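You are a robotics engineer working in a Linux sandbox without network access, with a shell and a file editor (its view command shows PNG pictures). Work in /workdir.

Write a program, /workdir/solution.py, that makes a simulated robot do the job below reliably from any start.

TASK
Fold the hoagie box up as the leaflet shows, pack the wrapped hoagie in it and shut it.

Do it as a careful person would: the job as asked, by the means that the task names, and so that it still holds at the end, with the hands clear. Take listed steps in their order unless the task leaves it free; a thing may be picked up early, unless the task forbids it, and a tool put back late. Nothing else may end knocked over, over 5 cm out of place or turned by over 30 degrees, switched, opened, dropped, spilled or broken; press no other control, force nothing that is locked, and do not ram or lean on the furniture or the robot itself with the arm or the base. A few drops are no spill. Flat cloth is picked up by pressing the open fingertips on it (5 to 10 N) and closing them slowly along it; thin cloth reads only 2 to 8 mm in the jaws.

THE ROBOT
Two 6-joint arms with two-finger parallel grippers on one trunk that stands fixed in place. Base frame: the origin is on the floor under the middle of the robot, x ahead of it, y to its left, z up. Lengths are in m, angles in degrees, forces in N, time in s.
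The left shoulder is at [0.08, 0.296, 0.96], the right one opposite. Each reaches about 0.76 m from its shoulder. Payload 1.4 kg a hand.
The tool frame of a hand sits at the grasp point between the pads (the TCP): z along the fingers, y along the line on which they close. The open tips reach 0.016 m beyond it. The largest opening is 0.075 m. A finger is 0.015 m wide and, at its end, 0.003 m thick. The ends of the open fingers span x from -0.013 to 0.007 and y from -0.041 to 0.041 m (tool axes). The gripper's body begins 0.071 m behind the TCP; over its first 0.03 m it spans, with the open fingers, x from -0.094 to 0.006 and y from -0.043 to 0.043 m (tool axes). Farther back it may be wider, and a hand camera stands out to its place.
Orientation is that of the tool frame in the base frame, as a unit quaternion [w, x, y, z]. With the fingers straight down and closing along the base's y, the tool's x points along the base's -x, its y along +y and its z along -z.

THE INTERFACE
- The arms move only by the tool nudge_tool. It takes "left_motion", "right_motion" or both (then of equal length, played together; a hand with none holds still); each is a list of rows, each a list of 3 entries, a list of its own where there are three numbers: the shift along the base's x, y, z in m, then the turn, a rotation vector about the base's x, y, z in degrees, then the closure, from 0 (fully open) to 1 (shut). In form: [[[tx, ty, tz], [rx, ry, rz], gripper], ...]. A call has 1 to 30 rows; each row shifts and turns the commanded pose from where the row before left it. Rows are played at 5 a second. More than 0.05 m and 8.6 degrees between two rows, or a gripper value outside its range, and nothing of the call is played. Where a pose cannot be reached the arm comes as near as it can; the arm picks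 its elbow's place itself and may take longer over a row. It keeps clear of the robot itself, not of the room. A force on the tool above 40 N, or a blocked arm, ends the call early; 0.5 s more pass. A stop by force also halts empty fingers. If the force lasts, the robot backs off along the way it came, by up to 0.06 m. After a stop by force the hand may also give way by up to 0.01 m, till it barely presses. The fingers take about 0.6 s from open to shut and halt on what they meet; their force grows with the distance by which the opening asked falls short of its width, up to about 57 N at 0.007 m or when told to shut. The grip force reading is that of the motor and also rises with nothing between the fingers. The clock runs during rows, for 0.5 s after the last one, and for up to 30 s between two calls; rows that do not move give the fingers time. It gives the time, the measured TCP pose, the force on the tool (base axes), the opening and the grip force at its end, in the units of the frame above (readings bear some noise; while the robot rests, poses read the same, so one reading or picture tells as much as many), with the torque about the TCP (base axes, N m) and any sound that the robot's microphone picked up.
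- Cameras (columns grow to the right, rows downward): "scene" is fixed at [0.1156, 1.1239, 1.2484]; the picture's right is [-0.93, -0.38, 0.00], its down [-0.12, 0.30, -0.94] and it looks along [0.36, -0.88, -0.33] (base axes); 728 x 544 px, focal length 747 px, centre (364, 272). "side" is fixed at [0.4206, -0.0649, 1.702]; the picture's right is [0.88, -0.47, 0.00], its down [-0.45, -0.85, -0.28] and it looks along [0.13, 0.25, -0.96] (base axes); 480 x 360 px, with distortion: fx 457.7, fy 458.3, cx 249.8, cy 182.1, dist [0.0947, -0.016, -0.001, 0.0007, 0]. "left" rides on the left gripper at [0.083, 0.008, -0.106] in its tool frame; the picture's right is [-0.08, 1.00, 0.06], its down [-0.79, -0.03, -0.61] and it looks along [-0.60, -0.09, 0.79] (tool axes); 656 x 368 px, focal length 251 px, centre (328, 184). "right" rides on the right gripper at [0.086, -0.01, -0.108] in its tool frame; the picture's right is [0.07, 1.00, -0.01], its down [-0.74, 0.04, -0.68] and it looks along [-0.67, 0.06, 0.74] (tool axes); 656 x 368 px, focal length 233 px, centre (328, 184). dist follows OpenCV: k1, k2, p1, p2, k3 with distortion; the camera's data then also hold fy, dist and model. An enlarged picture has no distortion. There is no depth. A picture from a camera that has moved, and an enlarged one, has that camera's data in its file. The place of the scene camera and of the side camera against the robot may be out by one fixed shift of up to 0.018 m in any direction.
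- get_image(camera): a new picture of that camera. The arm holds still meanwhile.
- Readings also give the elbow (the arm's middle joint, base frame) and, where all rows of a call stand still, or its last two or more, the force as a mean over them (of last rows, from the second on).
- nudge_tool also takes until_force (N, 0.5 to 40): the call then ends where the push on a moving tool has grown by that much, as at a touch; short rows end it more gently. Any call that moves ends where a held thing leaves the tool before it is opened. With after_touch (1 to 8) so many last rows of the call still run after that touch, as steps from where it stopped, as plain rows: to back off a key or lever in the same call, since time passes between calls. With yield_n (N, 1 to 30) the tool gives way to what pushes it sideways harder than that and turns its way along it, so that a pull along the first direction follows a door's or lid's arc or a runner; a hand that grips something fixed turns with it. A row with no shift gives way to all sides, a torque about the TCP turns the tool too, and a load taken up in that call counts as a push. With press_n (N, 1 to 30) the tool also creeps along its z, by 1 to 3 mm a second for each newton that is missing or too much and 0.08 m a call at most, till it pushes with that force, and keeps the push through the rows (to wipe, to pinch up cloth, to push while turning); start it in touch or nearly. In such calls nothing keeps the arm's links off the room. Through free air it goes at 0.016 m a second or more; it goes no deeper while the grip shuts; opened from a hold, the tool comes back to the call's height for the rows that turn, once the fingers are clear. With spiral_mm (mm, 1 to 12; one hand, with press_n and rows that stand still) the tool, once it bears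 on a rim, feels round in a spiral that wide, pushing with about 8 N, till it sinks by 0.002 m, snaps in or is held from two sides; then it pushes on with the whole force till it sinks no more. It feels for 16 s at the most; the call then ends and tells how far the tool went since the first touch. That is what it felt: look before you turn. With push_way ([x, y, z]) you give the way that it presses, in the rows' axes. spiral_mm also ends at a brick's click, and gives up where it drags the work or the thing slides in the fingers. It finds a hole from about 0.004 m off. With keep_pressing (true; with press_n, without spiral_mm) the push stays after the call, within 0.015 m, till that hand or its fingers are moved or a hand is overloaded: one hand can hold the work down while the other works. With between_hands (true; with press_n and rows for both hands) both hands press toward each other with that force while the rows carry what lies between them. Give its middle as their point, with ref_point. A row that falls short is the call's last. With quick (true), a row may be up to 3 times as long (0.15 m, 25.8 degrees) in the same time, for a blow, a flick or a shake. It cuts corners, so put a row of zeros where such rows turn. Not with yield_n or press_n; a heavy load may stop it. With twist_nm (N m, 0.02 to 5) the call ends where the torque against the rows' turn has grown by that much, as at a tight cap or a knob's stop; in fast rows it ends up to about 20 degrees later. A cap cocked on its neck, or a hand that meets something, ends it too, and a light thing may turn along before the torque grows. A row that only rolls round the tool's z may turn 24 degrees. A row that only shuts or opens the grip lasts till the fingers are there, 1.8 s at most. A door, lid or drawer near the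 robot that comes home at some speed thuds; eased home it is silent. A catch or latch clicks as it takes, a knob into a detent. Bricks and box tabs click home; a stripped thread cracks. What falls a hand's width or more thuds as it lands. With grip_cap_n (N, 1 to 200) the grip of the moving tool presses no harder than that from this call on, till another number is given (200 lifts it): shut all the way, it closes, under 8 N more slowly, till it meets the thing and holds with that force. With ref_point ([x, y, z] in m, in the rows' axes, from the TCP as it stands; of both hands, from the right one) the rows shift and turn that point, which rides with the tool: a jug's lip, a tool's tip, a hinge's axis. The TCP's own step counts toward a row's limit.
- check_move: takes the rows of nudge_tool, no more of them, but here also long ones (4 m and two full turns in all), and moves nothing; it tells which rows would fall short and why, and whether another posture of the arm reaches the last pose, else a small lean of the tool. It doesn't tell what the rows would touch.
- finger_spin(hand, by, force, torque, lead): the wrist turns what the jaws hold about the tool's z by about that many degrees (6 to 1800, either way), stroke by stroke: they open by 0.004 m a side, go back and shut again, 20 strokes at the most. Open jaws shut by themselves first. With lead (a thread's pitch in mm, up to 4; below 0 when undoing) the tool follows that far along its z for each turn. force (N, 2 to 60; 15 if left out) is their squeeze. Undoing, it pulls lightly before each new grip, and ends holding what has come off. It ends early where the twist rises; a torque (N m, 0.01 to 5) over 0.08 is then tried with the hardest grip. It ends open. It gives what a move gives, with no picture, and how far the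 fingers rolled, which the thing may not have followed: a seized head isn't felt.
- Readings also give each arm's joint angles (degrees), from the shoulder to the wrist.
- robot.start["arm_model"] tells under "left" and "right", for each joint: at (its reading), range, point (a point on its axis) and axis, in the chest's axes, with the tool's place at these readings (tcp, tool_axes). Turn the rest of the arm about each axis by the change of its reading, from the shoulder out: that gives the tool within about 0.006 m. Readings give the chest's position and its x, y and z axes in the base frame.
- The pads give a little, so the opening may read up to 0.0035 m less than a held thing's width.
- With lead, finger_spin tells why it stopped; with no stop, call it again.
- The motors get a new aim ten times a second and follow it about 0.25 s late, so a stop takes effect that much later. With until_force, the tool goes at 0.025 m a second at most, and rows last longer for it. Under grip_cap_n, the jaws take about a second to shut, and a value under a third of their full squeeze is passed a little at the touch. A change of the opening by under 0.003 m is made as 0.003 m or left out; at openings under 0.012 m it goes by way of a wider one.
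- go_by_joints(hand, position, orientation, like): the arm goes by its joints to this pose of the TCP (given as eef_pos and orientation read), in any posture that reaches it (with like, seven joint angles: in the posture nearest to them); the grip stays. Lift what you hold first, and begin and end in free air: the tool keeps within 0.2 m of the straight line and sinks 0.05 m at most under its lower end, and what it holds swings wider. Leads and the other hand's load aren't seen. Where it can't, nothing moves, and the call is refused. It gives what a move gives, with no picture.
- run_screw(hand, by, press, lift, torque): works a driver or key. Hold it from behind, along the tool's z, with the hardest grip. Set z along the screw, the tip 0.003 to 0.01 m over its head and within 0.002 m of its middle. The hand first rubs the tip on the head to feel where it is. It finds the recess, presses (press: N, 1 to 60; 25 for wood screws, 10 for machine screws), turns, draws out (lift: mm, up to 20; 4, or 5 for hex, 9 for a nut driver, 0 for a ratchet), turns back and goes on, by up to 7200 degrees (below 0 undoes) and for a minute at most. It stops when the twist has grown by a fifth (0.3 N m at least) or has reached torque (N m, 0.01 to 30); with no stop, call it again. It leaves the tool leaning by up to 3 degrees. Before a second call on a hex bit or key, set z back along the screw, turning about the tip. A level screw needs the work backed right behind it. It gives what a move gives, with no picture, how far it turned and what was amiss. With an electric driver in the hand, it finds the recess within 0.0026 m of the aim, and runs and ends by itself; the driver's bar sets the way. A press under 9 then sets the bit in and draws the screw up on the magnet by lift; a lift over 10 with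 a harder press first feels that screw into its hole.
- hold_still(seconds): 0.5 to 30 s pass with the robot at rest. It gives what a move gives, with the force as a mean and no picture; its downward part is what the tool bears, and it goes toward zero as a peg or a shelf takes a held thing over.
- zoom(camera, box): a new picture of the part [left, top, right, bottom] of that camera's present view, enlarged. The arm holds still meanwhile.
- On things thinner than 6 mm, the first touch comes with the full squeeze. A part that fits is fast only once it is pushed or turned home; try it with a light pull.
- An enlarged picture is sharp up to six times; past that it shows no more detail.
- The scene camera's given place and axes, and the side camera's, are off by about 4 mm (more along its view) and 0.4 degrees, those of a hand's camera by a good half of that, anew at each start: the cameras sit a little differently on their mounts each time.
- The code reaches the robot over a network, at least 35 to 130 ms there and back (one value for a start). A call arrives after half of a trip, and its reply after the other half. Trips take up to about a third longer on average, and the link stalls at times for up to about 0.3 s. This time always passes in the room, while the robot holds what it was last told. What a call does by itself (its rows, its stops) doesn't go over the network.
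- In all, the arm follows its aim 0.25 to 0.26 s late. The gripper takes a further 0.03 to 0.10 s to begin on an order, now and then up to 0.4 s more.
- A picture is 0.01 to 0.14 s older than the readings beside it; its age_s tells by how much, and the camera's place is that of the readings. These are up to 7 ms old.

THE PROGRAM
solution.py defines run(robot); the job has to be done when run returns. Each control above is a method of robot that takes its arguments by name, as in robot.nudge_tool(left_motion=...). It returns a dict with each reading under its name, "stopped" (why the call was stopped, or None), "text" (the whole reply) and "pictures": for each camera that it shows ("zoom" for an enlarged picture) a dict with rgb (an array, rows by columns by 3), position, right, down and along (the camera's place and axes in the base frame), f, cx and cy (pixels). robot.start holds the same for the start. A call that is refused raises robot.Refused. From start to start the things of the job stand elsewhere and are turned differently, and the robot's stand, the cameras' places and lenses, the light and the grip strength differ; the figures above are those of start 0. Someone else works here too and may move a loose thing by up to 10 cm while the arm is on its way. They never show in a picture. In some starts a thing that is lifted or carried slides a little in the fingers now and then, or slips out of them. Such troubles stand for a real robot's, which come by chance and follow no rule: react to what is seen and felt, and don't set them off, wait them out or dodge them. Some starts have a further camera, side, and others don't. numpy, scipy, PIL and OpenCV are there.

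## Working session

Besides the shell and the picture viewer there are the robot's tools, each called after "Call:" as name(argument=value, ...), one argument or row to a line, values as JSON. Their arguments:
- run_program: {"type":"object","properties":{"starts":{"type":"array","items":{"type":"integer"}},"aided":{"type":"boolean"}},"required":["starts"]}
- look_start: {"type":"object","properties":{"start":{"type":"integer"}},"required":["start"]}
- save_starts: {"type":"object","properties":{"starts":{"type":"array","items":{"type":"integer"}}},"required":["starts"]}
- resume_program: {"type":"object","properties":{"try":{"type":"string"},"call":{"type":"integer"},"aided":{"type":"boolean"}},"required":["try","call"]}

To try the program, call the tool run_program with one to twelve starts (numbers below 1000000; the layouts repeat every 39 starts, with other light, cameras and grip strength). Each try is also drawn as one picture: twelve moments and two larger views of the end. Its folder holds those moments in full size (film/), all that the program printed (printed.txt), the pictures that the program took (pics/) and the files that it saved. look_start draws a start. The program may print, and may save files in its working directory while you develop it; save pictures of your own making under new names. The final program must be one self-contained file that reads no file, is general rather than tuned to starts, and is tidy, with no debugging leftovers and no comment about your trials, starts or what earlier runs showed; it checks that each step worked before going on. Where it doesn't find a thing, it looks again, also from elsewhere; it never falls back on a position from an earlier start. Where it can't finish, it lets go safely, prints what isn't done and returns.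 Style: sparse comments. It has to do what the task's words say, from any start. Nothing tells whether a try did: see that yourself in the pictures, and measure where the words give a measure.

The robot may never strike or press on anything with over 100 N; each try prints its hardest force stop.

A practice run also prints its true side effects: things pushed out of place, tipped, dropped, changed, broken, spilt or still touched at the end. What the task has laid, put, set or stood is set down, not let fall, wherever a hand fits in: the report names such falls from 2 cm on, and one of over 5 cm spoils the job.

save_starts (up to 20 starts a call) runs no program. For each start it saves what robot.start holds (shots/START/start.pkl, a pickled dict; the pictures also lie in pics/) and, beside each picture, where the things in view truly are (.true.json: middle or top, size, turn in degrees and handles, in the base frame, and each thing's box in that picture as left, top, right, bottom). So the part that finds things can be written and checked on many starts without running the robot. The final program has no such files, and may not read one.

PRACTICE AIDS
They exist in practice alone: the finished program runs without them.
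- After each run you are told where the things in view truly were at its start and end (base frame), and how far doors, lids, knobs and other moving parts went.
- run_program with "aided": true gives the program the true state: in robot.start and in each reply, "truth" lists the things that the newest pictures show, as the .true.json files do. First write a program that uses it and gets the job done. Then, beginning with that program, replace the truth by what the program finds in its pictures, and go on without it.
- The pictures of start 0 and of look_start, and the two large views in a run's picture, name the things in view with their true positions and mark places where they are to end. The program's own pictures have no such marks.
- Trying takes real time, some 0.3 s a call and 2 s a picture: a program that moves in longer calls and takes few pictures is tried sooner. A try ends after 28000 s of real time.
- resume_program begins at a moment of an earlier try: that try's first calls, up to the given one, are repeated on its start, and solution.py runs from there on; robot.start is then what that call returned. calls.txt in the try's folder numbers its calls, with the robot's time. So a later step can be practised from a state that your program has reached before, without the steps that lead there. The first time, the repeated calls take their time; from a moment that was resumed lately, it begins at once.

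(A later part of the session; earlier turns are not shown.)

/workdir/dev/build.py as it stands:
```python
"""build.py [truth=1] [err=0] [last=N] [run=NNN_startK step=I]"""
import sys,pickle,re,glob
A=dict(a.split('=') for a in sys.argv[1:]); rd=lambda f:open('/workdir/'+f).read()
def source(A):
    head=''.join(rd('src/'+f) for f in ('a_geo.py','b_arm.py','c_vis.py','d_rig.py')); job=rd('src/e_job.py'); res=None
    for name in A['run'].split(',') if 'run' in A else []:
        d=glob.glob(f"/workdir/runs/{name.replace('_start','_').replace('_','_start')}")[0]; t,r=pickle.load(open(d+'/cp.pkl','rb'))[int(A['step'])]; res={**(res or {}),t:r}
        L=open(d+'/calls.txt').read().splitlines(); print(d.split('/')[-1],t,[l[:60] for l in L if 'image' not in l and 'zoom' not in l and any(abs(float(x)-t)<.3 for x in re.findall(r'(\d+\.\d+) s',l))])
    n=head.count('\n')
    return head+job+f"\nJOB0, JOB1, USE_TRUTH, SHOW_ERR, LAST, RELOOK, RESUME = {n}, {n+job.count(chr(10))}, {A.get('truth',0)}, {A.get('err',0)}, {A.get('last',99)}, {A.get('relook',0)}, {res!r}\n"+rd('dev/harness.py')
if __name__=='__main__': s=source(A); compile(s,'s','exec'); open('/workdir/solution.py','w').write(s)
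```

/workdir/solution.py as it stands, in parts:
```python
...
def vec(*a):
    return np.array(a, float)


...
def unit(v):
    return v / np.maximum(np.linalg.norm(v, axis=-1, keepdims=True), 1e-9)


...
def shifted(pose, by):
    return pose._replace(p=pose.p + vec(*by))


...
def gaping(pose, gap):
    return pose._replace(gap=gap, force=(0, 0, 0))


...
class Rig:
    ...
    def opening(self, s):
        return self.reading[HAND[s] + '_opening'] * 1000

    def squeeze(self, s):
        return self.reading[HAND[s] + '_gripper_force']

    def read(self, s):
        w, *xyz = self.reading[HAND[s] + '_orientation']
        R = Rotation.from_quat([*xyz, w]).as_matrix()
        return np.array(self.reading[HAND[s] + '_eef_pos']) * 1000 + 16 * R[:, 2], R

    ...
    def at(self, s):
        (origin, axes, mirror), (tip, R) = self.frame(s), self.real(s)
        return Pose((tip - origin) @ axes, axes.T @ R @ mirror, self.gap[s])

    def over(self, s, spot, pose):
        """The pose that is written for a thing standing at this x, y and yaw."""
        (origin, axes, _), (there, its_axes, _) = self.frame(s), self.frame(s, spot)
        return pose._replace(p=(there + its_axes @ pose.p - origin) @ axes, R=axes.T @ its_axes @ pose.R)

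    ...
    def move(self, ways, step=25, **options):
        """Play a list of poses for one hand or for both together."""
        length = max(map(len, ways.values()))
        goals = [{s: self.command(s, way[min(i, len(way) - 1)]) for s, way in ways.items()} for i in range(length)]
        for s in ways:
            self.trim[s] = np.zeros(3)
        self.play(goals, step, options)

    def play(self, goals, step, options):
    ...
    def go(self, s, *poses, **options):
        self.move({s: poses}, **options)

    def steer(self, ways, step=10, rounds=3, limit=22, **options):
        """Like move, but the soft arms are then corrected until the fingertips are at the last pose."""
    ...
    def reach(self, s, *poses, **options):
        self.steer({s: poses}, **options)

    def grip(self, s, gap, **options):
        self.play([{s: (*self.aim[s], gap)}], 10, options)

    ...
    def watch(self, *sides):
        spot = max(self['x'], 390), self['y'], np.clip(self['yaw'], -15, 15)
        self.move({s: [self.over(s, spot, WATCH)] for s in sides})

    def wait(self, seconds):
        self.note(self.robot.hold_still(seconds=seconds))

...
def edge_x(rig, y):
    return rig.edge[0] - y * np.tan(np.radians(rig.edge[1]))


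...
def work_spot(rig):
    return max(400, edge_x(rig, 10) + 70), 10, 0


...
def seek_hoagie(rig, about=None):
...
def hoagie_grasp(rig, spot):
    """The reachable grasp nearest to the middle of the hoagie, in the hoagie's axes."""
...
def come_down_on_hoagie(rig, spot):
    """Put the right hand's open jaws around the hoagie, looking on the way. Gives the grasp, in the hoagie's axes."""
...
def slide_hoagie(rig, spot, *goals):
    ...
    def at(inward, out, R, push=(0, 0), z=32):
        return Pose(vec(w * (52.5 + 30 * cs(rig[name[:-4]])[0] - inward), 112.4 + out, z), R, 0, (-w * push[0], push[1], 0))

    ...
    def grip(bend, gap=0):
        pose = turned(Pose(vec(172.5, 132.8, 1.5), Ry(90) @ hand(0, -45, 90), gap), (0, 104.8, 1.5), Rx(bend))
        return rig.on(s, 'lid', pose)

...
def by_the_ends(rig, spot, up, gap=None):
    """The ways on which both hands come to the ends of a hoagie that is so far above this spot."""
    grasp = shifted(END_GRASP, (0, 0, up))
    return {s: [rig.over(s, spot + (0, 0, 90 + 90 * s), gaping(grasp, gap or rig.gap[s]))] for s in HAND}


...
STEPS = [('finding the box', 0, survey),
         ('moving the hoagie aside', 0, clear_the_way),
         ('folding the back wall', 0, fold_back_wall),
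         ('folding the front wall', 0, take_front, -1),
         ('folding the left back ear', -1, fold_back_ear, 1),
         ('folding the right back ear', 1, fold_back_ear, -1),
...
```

```bash
cd /workdir && cat > dev/x1.py <<'E'

def H(rig):
    h = [t for t in rig.reading.get('truth', []) if t['name'] == 'wrapped hoagie']
    if not h: return ''
    t = h[0]; R = rig.read(-1)[1]; v = 1000 * (np.array(t['centre']) - rig.reading['right_eef_pos']); a = unit(np.cross(R[:, 1], [0, 0, 1]))
    return f"a{v @ a:.0f} u{v[2]:.0f} t{t['tilt']}"
def G(rig, *S): return '+'.join(f'{rig.opening(s):.1f}/{rig.squeeze(s):.1f}' for s in S)
def shut(rig, S, gap, cap, n=3):
    rig.play([{s: (*rig.aim[s], 58) for s in S}], 10, {})
    rig.play([{s: (*rig.aim[s], gap) for s in S}], 10, {'grip_cap_n': cap}); o = [G(rig, *S)]
    for _ in range(n): rig.wait(.8); o.append(G(rig, *S))
    return ' '.join(o)
def release(rig, S):
    here = {s: gaping(rig.at(s), 70) for s in S}
    rig.move({s: [p] * 2 for s, p in here.items()}, grip_cap_n=200)
    rig.move({s: [shifted(p, (0, 0, 55))] for s, p in here.items()})
def close_gently(rig, *sides):
    print('slide', shut(rig, sides, 48, 4.5, 1)); rig.carrying = sides
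_lv = leave_hoagie
def leave_hoagie(rig, gap):
    print('  end', G(rig, -1)); rig.carrying = (); release(rig, [-1])
def one(rig, spot, goal, shift):
    g = shifted(hoagie_grasp(rig, spot), (shift, 0, 0))
    rig.go(-1, rig.over(-1, spot, shifted(g, (-25, 0, 88)))); spot = seek_hoagie(rig, spot)
    rig.reach(-1, rig.over(-1, spot, shifted(g, (0, 0, 55))), step=20); rig.reach(-1, rig.over(-1, spot, g), rounds=2, limit=10)
    o = shut(rig, [-1], 46, 5.5, 2); h0 = H(rig); g = gaping(g, 46)
    rig.reach(-1, rig.over(-1, spot, shifted(g, (0, 0, 70))), step=15, rounds=2); h1 = H(rig)
    rig.reach(-1, rig.over(-1, goal, shifted(g, (0, 0, 70))), step=20, rounds=2); rig.wait(2)
    print(f'one x{g.p[0]:.0f}', o, '|', h0, '>', h1, '>', H(rig), G(rig, -1))
    rig.reach(-1, rig.over(-1, goal, shifted(g, (0, 0, 6))), step=12, rounds=2); release(rig, [-1])
    return seek_hoagie(rig, goal)
def two(rig, spot, gap, cap):
    rig.steer(by_the_ends(rig, spot, 68, 74), 25, 2); spot = seek_hoagie(rig, spot)
    rig.steer(by_the_ends(rig, spot, 45, 74), 15, 2); rig.steer(by_the_ends(rig, spot, 3, 74), 10, 2, 10)
    print('two', gap, cap, shut(rig, [1, -1], gap, cap, 4), H(rig))
    rig.steer(by_the_ends(rig, spot, 60), 15, 2); o = G(rig, 1, -1), H(rig); rig.wait(4); print('  up', *o, G(rig, 1, -1), H(rig))
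    rig.steer(by_the_ends(rig, spot, 6), 15, 2); release(rig, [1, -1])
def trial(rig):
    spot = seek_hoagie(rig); lane = vec(max(340, edge_x(rig, 0) + 50), 0, 90)
    spot = slide_hoagie(rig, spot, (lane[0] + 110, -280, 45))
    spot = one(rig, spot, lane, 6)
    two(rig, spot, 45.5, 3); rig.watch(1)
    for shift in (-6, 18): spot = one(rig, spot, lane, shift)
    g = come_down_on_hoagie(rig, spot); o = []
    for gap, cap in ((46, 5.5), (44.5, 6.5), (43, 7.5), (41.5, 7.9), (40, 10)):
        a = shut(rig, [-1], gap, cap, 4).split()[-1]; o.append(a + '>' + shut(rig, [-1], 48, 6, 2).split()[-1])
    print('dent', *o); release(rig, [-1])
STEPS[2:] = [('trial', 0, trial)]
E
python dev/build.py truth=0 err=1 && cat dev/x1.py >> solution.py && python -c "compile(open('solution.py').read(),'s','exec')"
```

```text
(no output)
```

Call:
run_program(
  starts=[183,188,213,203],
  aided=true,
)

```text
start 183: the program ran to its end; ended at 251 s after 234 calls; force stops 0; side effects: box hoagie broken; wrapped hoagie was let fall 3 cm into its place; picture: runs/106_start183/film.png
truly, at the start (base frame, m): hoagie box middle [0.378, 0.136, 0.747], turned -104.0 degrees; wrapped hoagie middle [0.544, -0.124, 0.768], turned -41.0 degrees; hoagie box inside top [0.382, 0.135, 0.749], turned -104.0 degrees; hoagie box front wall middle [0.298, 0.156, 0.747], turned to -0.0 degrees (shut 90.0, open 0.0); hoagie box left front ear middle [0.331, 0.287, 0.747], turned to -0.0 degrees (shut 90.0, open 0.0); hoagie box left outer wall middle [0.413, 0.279, 0.747], turned to -0.0 degrees (shut 90.0, open 0.0); hoagie box left wall top middle [0.421, 0.311, 0.747], turned to 0.0 degrees (shut 90.0, open 0.0); hoagie box back wall middle [0.459, 0.116, 0.747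], turned to -0.0 degrees (shut 90.0, open 0.0); hoagie box left back ear middle [0.49, 0.248, 0.747], turned to 0.0 degrees (shut 90.0, open 0.0); hoagie box left inner wall middle [0.429, 0.344, 0.747], turned to 0.0 degrees (shut 90.0, open 0.0); hoagie box right front ear middle [0.267, 0.024, 0.747], turned to -0.0 degrees (shut 90.0, open 0.0); hoagie box right outer wall middle [0.343, -0.006, 0.747], turned to 0.0 degrees (shut 90.0, open 0.0); hoagie box lid middle [0.538, 0.097, 0.747], turned to -0.0 degrees (shut 90.0, open 0.0); hoagie box left lid wing middle [0.568, 0.22, 0.747], turned to 0.0 degrees (shut 90.0, open 0.0); hoagie box right back ear middle [0.425, -0.015, 0.747], turned to 0.0 degrees (shut 90.0, open 0.0); hoagie box right wall top middle [0.335, -0.039, 0.747], turned to 0.0 degrees (shut 90.0, open 0.0)
truly, at the end (base frame, m): hoagie box middle [0.38, 0.135, 0.747], turned -104.0 degrees; wrapped hoagie middle [0.35, 0.002, 0.771], turned 89.0 degrees; hoagie box inside top [0.384, 0.134, 0.749], turned -104.0 degrees; hoagie box right outer wall middle [0.345, -0.007, 0.747], turned to -0.0 degrees (shut 90.0, open 0.0); hoagie box right wall top middle [0.337, -0.04, 0.747], turned to 0.0 degrees (shut 90.0, open 0.0); hoagie box right back ear middle [0.427, -0.016, 0.747], turned to 0.0 degrees (shut 90.0, open 0.0); hoagie box right inner wall middle [0.329, -0.072, 0.747], turned to 0.0 degrees (shut 90.0, open 0.0); hoagie box right front ear middle [0.268, 0.023, 0.747], turned to 0.0 degrees (shut 90.0, open 0.0); hoagie box left inner wall middle [0.43, 0.343, 0.747], turned to -0.0 degrees (shut 90.0, open 0.0); hoagie box left wall top middle [0.422, 0.31, 0.747], turned to 0.0 degrees (shut 90.0, open 0.0); hoagie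 box left outer wall middle [0.414, 0.278, 0.747], turned to 0.0 degrees (shut 90.0, open 0.0); hoagie box back wall middle [0.46, 0.115, 0.747], turned to -0.0 degrees (shut 90.0, open 0.0); hoagie box front wall middle [0.299, 0.155, 0.747], turned to 0.0 degrees (shut 90.0, open 0.0); hoagie box left front ear middle [0.333, 0.286, 0.747], turned to -0.0 degrees (shut 90.0, open 0.0); hoagie box right lid wing middle [0.509, -0.027, 0.747], turned to 0.0 degrees (shut 90.0, open 0.0); hoagie box left back ear middle [0.491, 0.247, 0.747], turned to 0.0 degrees (shut 90.0, open 0.0)
truly, parts that move: hoagie box front wall turns from 90 (shut) to 0 (open) degrees: -0 at the start, -0 to -0 on the way, 0 at the end; hoagie box left front ear turns from 90 (shut) to 0 (open) degrees: -0 at the start, -0 to -0 on the way, -0 at the end; hoagie box left outer wall turns from 90 (shut) to 0 (open) degrees: -0 at the start, -0 to -0 on the way, 0 at the end; hoagie box left wall top turns from 90 (shut) to 0 (open) degrees: 0 at the start, 0 to 0 on the way, 0 at the end; hoagie box back wall turns from 90 (shut) to 0 (open) degrees: -0 at the start, -0 to -0 on the way, -0 at the end; hoagie box left back ear turns from 90 (shut) to 0 (open) degrees: 0 at the start, 0 to 0 on the way, 0 at the end; hoagie box left inner wall turns from 90 (shut) to 0 (open) degrees: 0 at the start, 0 to 0 on the way, -0 at the end; hoagie box right front ear turns from 90 (shut) to 0 (open) degrees: -0 at the start, -0 to -0 on the way, 0 at the end
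slide 49.2/3.4 49.0/3.1
  end 47.7/0.1
slide 47.1/4.5 46.5/2.1
  end 46.5/2.6
one x14 45.8/2.9 45.8/2.5 45.8/2.2 | a-4 u1 t0 > a-4 u-7 t17 > a-11 u-9 t17 45.8/2.3
two 45.5 3 45.8/0.0+43.1/0.1 45.8/0.0+44.1/2.3 45.8/0.1+44.1/2.9 45.8/0.1+44.1/2.7 45.8/0.2+44.1/2.9 a55 u-4 t0
  up 45.8/0.1+44.1/2.5 a50 u-31 t25 45.8/0.0+44.1/2.2 a50 u-31 t25
one x2 46.0/2.7 45.8/1.8 45.8/1.9 | a-9 u1 t1 > a-9 u-25 t12 > a-4 u-68 t0 45.4/0.0
one x26 45.8/2.0 45.6/2.0 45.6/1.7 | a-34 u0 t1 > a-29 u-30 t38 > a-29 u-29 t33 45.4/1.7
dent 46.0/1.4>47.9/0.4 44.1/2.8>48.3/0.5 42.0/4.4>48.3/1.2 41.4/5.0>49.0/0.1 40.1/6.5>49.0/0.2

start 188: the program ran to its end; ended at 279 s after 240 calls; force stops 0; side effects: box hoagie broken; picture: runs/106_start188/film.png
truly, at the start (base frame, m): hoagie box middle [0.395, 0.12, 0.741], turned -100.0 degrees; wrapped hoagie middle [0.595, -0.178, 0.762], turned -37.0 degrees; hoagie box inside top [0.399, 0.119, 0.743], turned -100.0 degrees; hoagie box left front ear middle [0.338, 0.268, 0.741], turned to -0.0 degrees (shut 90.0, open 0.0); hoagie box front wall middle [0.314, 0.134, 0.741], turned to -0.0 degrees (shut 90.0, open 0.0); hoagie box left outer wall middle [0.421, 0.264, 0.741], turned to -0.0 degrees (shut 90.0, open 0.0); hoagie box left wall top middle [0.426, 0.298, 0.741], turned to 0.0 degrees (shut 90.0, open 0.0); hoagie box left inner wall middle [0.432, 0.33, 0.741], turned to 0.0 degrees (shut 90.0, open 0.0); hoagie box left back ear middle [0.499, 0.239, 0.741], turned to 0.0 degrees (shut 90.0, open 0.0); hoagie box back wall middle [0.477, 0.106, 0.741], turned to -0.0 degrees (shut 90.0, open 0.0); hoagie box right front ear middle [0.291, 0.001, 0.741], turned to -0.0 degrees (shut 90.0, open 0.0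); hoagie box right outer wall middle [0.37, -0.024, 0.741], turned to 0.0 degrees (shut 90.0, open 0.0); hoagie box left lid wing middle [0.579, 0.216, 0.741], turned to 0.0 degrees (shut 90.0, open 0.0); hoagie box lid middle [0.557, 0.092, 0.741], turned to -0.0 degrees (shut 90.0, open 0.0); hoagie box right back ear middle [0.452, -0.027, 0.741], turned to 0.0 degrees (shut 90.0, open 0.0); hoagie box right wall top middle [0.364, -0.058, 0.741], turned to 0.0 degrees (shut 90.0, open 0.0)
truly, at the end (base frame, m): hoagie box middle [0.392, 0.108, 0.741], turned -99.0 degrees; wrapped hoagie middle [0.342, -0.001, 0.765], turned 90.0 degrees; hoagie box inside top [0.396, 0.108, 0.743], turned -99.0 degrees; hoagie box right outer wall middle [0.368, -0.036, 0.741], turned to 0.0 degrees (shut 90.0, open 0.0); hoagie box right front ear middle [0.29, -0.012, 0.741], turned to 0.0 degrees (shut 90.0, open 0.0); hoagie box right wall top middle [0.363, -0.07, 0.741], turned to -0.0 degrees (shut 90.0, open 0.0); hoagie box right inner wall middle [0.357, -0.103, 0.741], turned to 0.0 degrees (shut 90.0, open 0.0); hoagie box right back ear middle [0.451, -0.039, 0.741], turned to 0.0 degrees (shut 90.0, open 0.0); hoagie box front wall middle [0.31, 0.122, 0.741], turned to 0.0 degrees (shut 90.0, open 0.0); hoagie box left inner wall middle [0.426, 0.319, 0.741], turned to -0.0 degrees (shut 90.0, open 0.0); hoagie box left wall top middle [0.421, 0.286, 0.741], turned to 0.0 degrees (shut 90.0, open 0.0); hoagie box left outer wall middle [0.415, 0.253, 0.741], turned to -0.0 degrees (shut 90.0, open 0.0); hoagie box left front ear middle [0.333, 0.255, 0.741], turned to 0.0 degrees (shut 90.0, open 0.0); hoagie box back wall middle [0.474, 0.095, 0.741], turned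 to -0.0 degrees (shut 90.0, open 0.0); hoagie box left back ear middle [0.494, 0.229, 0.741], turned to 0.0 degrees (shut 90.0, open 0.0); hoagie box right lid wing middle [0.534, -0.044, 0.741], turned to 0.0 degrees (shut 90.0, open 0.0)
truly, parts that move: hoagie box left front ear turns from 90 (shut) to 0 (open) degrees: -0 at the start, -0 to -0 on the way, 0 at the end; hoagie box front wall turns from 90 (shut) to 0 (open) degrees: -0 at the start, -0 to 0.4 on the way, 0 at the end; hoagie box left outer wall turns from 90 (shut) to 0 (open) degrees: -0 at the start, -0 to -0 on the way, -0 at the end; hoagie box left wall top turns from 90 (shut) to 0 (open) degrees: 0 at the start, 0 to 0 on the way, 0 at the end; hoagie box left inner wall turns from 90 (shut) to 0 (open) degrees: 0 at the start, 0 to 0 on the way, -0 at the end; hoagie box left back ear turns from 90 (shut) to 0 (open) degrees: 0 at the start, 0 to 0 on the way, 0 at the end; hoagie box back wall turns from 90 (shut) to 0 (open) degrees: -0 at the start, -0 to 0.1 on the way, -0 at the end; hoagie box right front ear turns from 90 (shut) to 0 (open) degrees: -0 at the start, -0 to -0 on the way, 0 at the end
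slide 46.9/4.2 46.9/4.9
  end 46.8/3.9
slide 48.2/1.1 48.4/1.7
  end 48.2/1.8
one x14 47.0/2.4 46.9/2.2 46.9/2.5 | a-2 u3 t0 > a-2 u-13 t7 > a-118 u-68 t0 46.7/0.1
two 45.5 3 44.3/0.9+44.9/6.1 44.3/1.4+44.9/6.9 44.3/1.3+44.9/6.3 44.2/0.7+44.9/5.7 44.2/0.9+44.9/6.0 a61 u-0 t0
  up 44.4/1.9+44.6/4.3 a61 u-5 t5 44.5/2.1+44.6/4.6 a61 u-4 t5
one x2 46.6/7.0 45.8/4.1 45.8/3.5 | a4 u5 t1 > a5 u1 t16 > a5 u1 t15 45.6/3.0
one x26 46.1/2.7 46.2/2.9 46.2/2.3 | a-26 u5 t0 > a-21 u-21 t40 > a-19 u-22 t42 46.1/2.6
dent 46.6/2.4>46.3/3.3 45.2/3.3>47.2/2.7 42.5/7.0>46.7/2.1 42.4/6.5>47.2/2.0 42.5/6.4>46.6/2.8

start 213: the program ran to its end; ended at 273 s after 240 calls; force stops 0; side effects: none; picture: runs/106_start213/film.png
truly, at the start (base frame, m): hoagie box middle [0.434, 0.173, 0.748], turned -81.0 degrees; wrapped hoagie middle [0.689, -0.021, 0.769], turned 2.0 degrees; hoagie box inside top [0.438, 0.174, 0.749], turned -81.0 degrees; hoagie box right front ear middle [0.375, 0.027, 0.748], turned to -0.0 degrees (shut 90.0, open 0.0); hoagie box front wall middle [0.353, 0.16, 0.748], turned to -0.0 degrees (shut 90.0, open 0.0); hoagie box left front ear middle [0.333, 0.294, 0.748], turned to -0.0 degrees (shut 90.0, open 0.0); hoagie box left outer wall middle [0.411, 0.318, 0.748], turned to 0.0 degrees (shut 90.0, open 0.0); hoagie box left wall top middle [0.406, 0.351, 0.748], turned to 0.0 degrees (shut 90.0, open 0.0); hoagie box right inner wall middle [0.468, -0.038, 0.748], turned to 0.0 degrees (shut 90.0, open 0.0); hoagie box right wall top middle [0.463, -0.005, 0.748], turned to 0.0 degrees (shut 90.0, open 0.0); hoagie box right outer wall middle [0.457, 0.029, 0.748], turned to 0.0 degrees (shut 90.0, open 0.0); hoagie box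 left inner wall middle [0.401, 0.384, 0.748], turned to 0.0 degrees (shut 90.0, open 0.0); hoagie box left back ear middle [0.494, 0.32, 0.748], turned to 0.0 degrees (shut 90.0, open 0.0); hoagie box back wall middle [0.517, 0.186, 0.748], turned to -0.0 degrees (shut 90.0, open 0.0); hoagie box right back ear middle [0.536, 0.052, 0.748], turned to 0.0 degrees (shut 90.0, open 0.0); hoagie box left lid wing middle [0.577, 0.324, 0.748], turned to 0.0 degrees (shut 90.0, open 0.0)
truly, at the end (base frame, m): hoagie box middle [0.434, 0.184, 0.748], turned -83.0 degrees; wrapped hoagie middle [0.413, -0.009, 0.772], turned 91.0 degrees; hoagie box inside top [0.438, 0.185, 0.749], turned -83.0 degrees; hoagie box right wall top middle [0.456, 0.005, 0.748], turned to -0.0 degrees (shut 90.0, open 0.0); hoagie box right inner wall middle [0.46, -0.028, 0.748], turned to 0.0 degrees (shut 90.0, open 0.0); hoagie box right outer wall middle [0.452, 0.039, 0.748], turned to -0.0 degrees (shut 90.0, open 0.0); hoagie box right front ear middle [0.369, 0.04, 0.748], turned to 0.0 degrees (shut 90.0, open 0.0); hoagie box left wall top middle [0.412, 0.363, 0.748], turned to -0.0 degrees (shut 90.0, open 0.0); hoagie box left inner wall middle [0.408, 0.396, 0.748], turned to -0.0 degrees (shut 90.0, open 0.0); hoagie box left outer wall middle [0.416, 0.33, 0.748], turned to 0.0 degrees (shut 90.0, open 0.0); hoagie box right back ear middle [0.531, 0.06, 0.748], turned to 0.0 degrees (shut 90.0, open 0.0); hoagie box left front ear middle [0.337, 0.309, 0.748], turned to 0.1 degrees (shut 90.0, open 0.0); hoagie box left back ear middle [0.499, 0.329, 0.748], turned to 0.0 degrees (shut 90.0, open 0.0); hoagie box front wall middle [0.352, 0.174, 0.748], turned to 0.3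 degrees (shut 90.0, open 0.0); hoagie box right lid wing middle [0.613, 0.078, 0.748], turned to 0.0 degrees (shut 90.0, open 0.0); hoagie box back wall middle [0.516, 0.194, 0.748], turned to -0.0 degrees (shut 90.0, open 0.0)
truly, parts that move: hoagie box right front ear turns from 90 (shut) to 0 (open) degrees: -0 at the start, -0 to -0 on the way, 0 at the end; hoagie box front wall turns from 90 (shut) to 0 (open) degrees: -0 at the start, -0 to 0.3 on the way, 0.3 at the end; hoagie box left front ear turns from 90 (shut) to 0 (open) degrees: -0 at the start, -0 to 0.1 on the way, 0.1 at the end; hoagie box left outer wall turns from 90 (shut) to 0 (open) degrees: 0 at the start, 0 to 0.1 on the way, 0 at the end; hoagie box left wall top turns from 90 (shut) to 0 (open) degrees: 0 at the start, 0 to 0 on the way, -0 at the end; hoagie box right inner wall turns from 90 (shut) to 0 (open) degrees: 0 at the start, -0.2 to 0 on the way, 0 at the end; hoagie box right wall top turns from 90 (shut) to 0 (open) degrees: 0 at the start, 0 to 0.2 on the way, -0 at the end; hoagie box right outer wall turns from 90 (shut) to 0 (open) degrees: 0 at the start, 0 to 0 on the way, -0 at the end
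slide 49.6/9.9 47.3/3.4
  end 47.3/3.7
slide 49.8/2.1 44.8/33.9
  end 47.9/1.0
one x14 45.9/10.0 44.5/3.8 44.5/3.4 | a-4 u2 t0 > a-3 u-5 t13 > a-2 u-7 t12 44.5/2.7
two 45.5 3 45.9/0.1+46.2/7.3 45.6/0.0+45.4/3.5 45.6/0.0+45.4/3.4 45.6/0.1+45.4/2.8 45.6/0.0+45.4/3.2 a65 u-2 t0
  up 45.6/0.2+45.4/2.8 a59 u-29 t24 45.6/0.0+45.4/3.1 a59 u-29 t24
one x2 46.5/2.2 46.5/2.3 46.5/2.1 | a4 u4 t1 > a2 u-25 t39 > a-10 u-68 t0 45.9/0.1
one x26 46.2/2.4 46.2/2.6 46.2/2.0 | a-23 u4 t0 > a-19 u-27 t39 > a-20 u-29 t34 46.2/2.3
dent 44.8/3.1>46.5/1.3 44.2/3.8>46.2/2.6 42.8/5.9>47.9/1.3 42.6/5.7>46.5/2.3 40.9/8.4>46.8/1.8

start 203: the program ran to its end; ended at 267 s after 245 calls; force stops 0; side effects: box hoagie broken; picture: runs/106_start203/film.png
truly, at the start (base frame, m): hoagie box middle [0.441, 0.307, 0.736], turned -125.0 degrees; wrapped hoagie middle [0.677, 0.005, 0.757], turned -2.0 degrees; hoagie box inside top [0.445, 0.304, 0.737], turned -125.0 degrees; hoagie box front wall middle [0.374, 0.355, 0.736], turned to -0.0 degrees (shut 90.0, open 0.0); hoagie box right front ear middle [0.297, 0.243, 0.736], turned to -0.0 degrees (shut 90.0, open 0.0); hoagie box left front ear middle [0.453, 0.464, 0.736], turned to -0.0 degrees (shut 90.0, open 0.0); hoagie box right outer wall middle [0.357, 0.187, 0.736], turned to -0.0 degrees (shut 90.0, open 0.0); hoagie box right wall top middle [0.337, 0.159, 0.736], turned to 0.0 degrees (shut 90.0, open 0.0); hoagie box left outer wall middle [0.526, 0.426, 0.736], turned to -0.0 degrees (shut 90.0, open 0.0); hoagie box right inner wall middle [0.318, 0.132, 0.736], turned to 0.0 degrees (shut 90.0, open 0.0); hoagie box back wall middle [0.509, 0.259, 0.736], turned to -0.0 degrees (shut 90.0,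 open 0.0); hoagie box left wall top middle [0.545, 0.454, 0.736], turned to 0.0 degrees (shut 90.0, open 0.0); hoagie box right back ear middle [0.43, 0.149, 0.736], turned to 0.0 degrees (shut 90.0, open 0.0); hoagie box left inner wall middle [0.565, 0.481, 0.736], turned to 0.0 degrees (shut 90.0, open 0.0); hoagie box left back ear middle [0.586, 0.37, 0.736], turned to 0.0 degrees (shut 90.0, open 0.0); hoagie box lid middle [0.576, 0.212, 0.736], turned to -0.0 degrees (shut 90.0, open 0.0)
truly, at the end (base frame, m): hoagie box middle [0.441, 0.307, 0.736], turned -125.0 degrees; wrapped hoagie middle [0.362, 0.007, 0.757], turned 90.0 degrees; hoagie box inside top [0.445, 0.304, 0.737], turned -125.0 degrees; hoagie box right inner wall middle [0.318, 0.132, 0.736], turned to 0.0 degrees (shut 90.0, open 0.0); hoagie box left front ear middle [0.453, 0.464, 0.736], turned to -0.0 degrees (shut 90.0, open 0.0); hoagie box right wall top middle [0.337, 0.159, 0.736], turned to 0.0 degrees (shut 90.0, open 0.0); hoagie box right back ear middle [0.43, 0.149, 0.736], turned to 0.0 degrees (shut 90.0, open 0.0); hoagie box left wall top middle [0.545, 0.454, 0.736], turned to 0.0 degrees (shut 90.0, open 0.0); hoagie box left inner wall middle [0.565, 0.481, 0.736], turned to 0.0 degrees (shut 90.0, open 0.0); hoagie box left outer wall middle [0.526, 0.426, 0.736], turned to -0.0 degrees (shut 90.0, open 0.0); hoagie box right lid wing middle [0.503, 0.108, 0.736], turned to 0.0 degrees (shut 90.0, open 0.0); hoagie box right outer wall middle [0.357, 0.187, 0.736], turned to -0.0 degrees (shut 90.0, open 0.0); hoagie box front wall middle [0.374, 0.355, 0.736], turned to -0.0 degrees (shut 90.0, open 0.0); hoagie box left back ear middle [0.586, 0.37, 0.736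], turned to 0.0 degrees (shut 90.0, open 0.0); hoagie box right front ear middle [0.297, 0.243, 0.736], turned to -0.0 degrees (shut 90.0, open 0.0); hoagie box back wall middle [0.509, 0.259, 0.736], turned to -0.0 degrees (shut 90.0, open 0.0)
truly, parts that move: hoagie box front wall turns from 90 (shut) to 0 (open) degrees: -0 at the start, -0 to -0 on the way, -0 at the end; hoagie box right front ear turns from 90 (shut) to 0 (open) degrees: -0 at the start, -0 to -0 on the way, -0 at the end; hoagie box left front ear turns from 90 (shut) to 0 (open) degrees: -0 at the start, -0 to -0 on the way, -0 at the end; hoagie box right outer wall turns from 90 (shut) to 0 (open) degrees: -0 at the start, -0 to -0 on the way, -0 at the end; hoagie box right wall top turns from 90 (shut) to 0 (open) degrees: 0 at the start, 0 to 0 on the way, 0 at the end; hoagie box left outer wall turns from 90 (shut) to 0 (open) degrees: -0 at the start, -0 to -0 on the way, -0 at the end; hoagie box right inner wall turns from 90 (shut) to 0 (open) degrees: 0 at the start, 0 to 0 on the way, 0 at the end; hoagie box back wall turns from 90 (shut) to 0 (open) degrees: -0 at the start, -0 to -0 on the way, -0 at the end
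slide 48.4/4.8 48.1/3.9
  end 47.5/0.1
slide 48.9/2.9 48.4/1.3
  end 47.9/1.2
slide 46.8/2.7 46.8/1.9
  end 46.6/1.2
one x14 46.0/3.1 46.0/3.1 46.0/2.4 | a-6 u3 t0 > a-5 u-1 t5 > a-2 u-5 t7 45.9/1.9
two 45.5 3 45.1/0.1+45.3/6.1 45.1/0.1+45.1/5.4 45.1/0.1+44.9/4.0 45.1/0.0+44.9/3.9 45.1/0.0+44.9/3.8 a73 u-2 t0
  up 45.1/0.0+44.7/2.9 a66 u-31 t23 45.1/0.0+44.7/3.4 a66 u-31 t23
one x2 46.0/2.6 45.9/2.4 45.9/2.2 | a7 u3 t0 > a8 u-2 t7 > a8 u-2 t7 45.9/2.3
one x26 45.7/3.0 45.7/2.6 45.7/2.0 | a-16 u4 t0 > a-10 u-20 t45 > a-11 u-20 t45 45.7/1.9
dent 44.4/3.3>46.4/1.8 45.1/2.7>48.1/1.2 43.0/4.8>48.1/0.9 41.5/2.2>49.5/0.1 38.7/4.6>47.7/0.1
```

```bash
cd /workdir
cat > dev/x2.py <<'E'

def H(rig):
    h = [t for t in rig.reading.get('truth', []) if t['name'] == 'wrapped hoagie']
    if not h: return ''
    t = h[0]; R = rig.read(-1)[1]; v = 1000 * (np.array(t['centre']) - rig.reading['right_eef_pos']); a = unit(np.cross(R[:, 1], [0, 0, 1]))
    return f"a{v @ a:.0f} u{v[2]:.0f} t{t['tilt']}"
def G(rig): return f'{rig.opening(-1):.1f}/{rig.squeeze(-1):.1f}'
def shut(rig, *caps):
    o = []
    for cap in caps:
        rig.grip(-1, 0, grip_cap_n=cap); o.append(f'[{cap}]' + G(rig))
        for _ in range(4): rig.wait(.5); o.append(G(rig))
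    return ' '.join(o)
def release(rig):
    p = gaping(rig.at(-1), 70); rig.go(-1, p, p); rig.go(-1, shifted(p, (0, 0, 55)), grip_cap_n=200)
def close_gently(rig, *sides):
    print('slide', shut(rig, 4.5)); rig.carrying = sides
def leave_hoagie(rig, gap):
    print('  end', G(rig)); rig.carrying = (); release(rig)
def one(rig, spot, goal, shift, caps):
    g = shifted(hoagie_grasp(rig, spot), (shift, 0, 0))
    rig.go(-1, rig.over(-1, spot, shifted(g, (-25, 0, 88)))); spot = seek_hoagie(rig, spot)
    rig.reach(-1, rig.over(-1, spot, shifted(g, (0, 0, 55))), step=20); rig.reach(-1, rig.over(-1, spot, g), rounds=2, limit=10)
    o = shut(rig, *caps); h0 = H(rig); g = gaping(g, 0)
    rig.reach(-1, rig.over(-1, spot, shifted(g, (0, 0, 70))), step=15, rounds=2); h1 = H(rig)
    rig.reach(-1, rig.over(-1, goal + (0, 200, 0), shifted(g, (0, 0, 70))), rig.over(-1, goal, shifted(g, (0, 0, 70))), step=20, rounds=2)
    print(f'one x{g.p[0]:.0f}', o, '|', h0, '>', h1, '>', H(rig), G(rig))
    rig.reach(-1, rig.over(-1, goal, shifted(g, (0, 0, 2))), step=12, rounds=2); release(rig)
    return seek_hoagie(rig, goal)
def trial(rig):
    spot = seek_hoagie(rig); goal = vec(*work_spot(rig)) + (25, -265, 84)
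    spot = slide_hoagie(rig, spot, goal + (90, 0, -40), goal)
    for shift, caps in ((3, [6]), (-7, [3, 6]), (13, [2, 4, 6]), (3, [5])): spot = one(rig, spot, goal, shift, caps)
STEPS[2:] = [('trial', 0, trial)]
E
python dev/build.py truth=0 err=1 && cat dev/x2.py >> solution.py && python -c "compile(open('solution.py').read(),'s','exec')"
```

```text
(no output)
```

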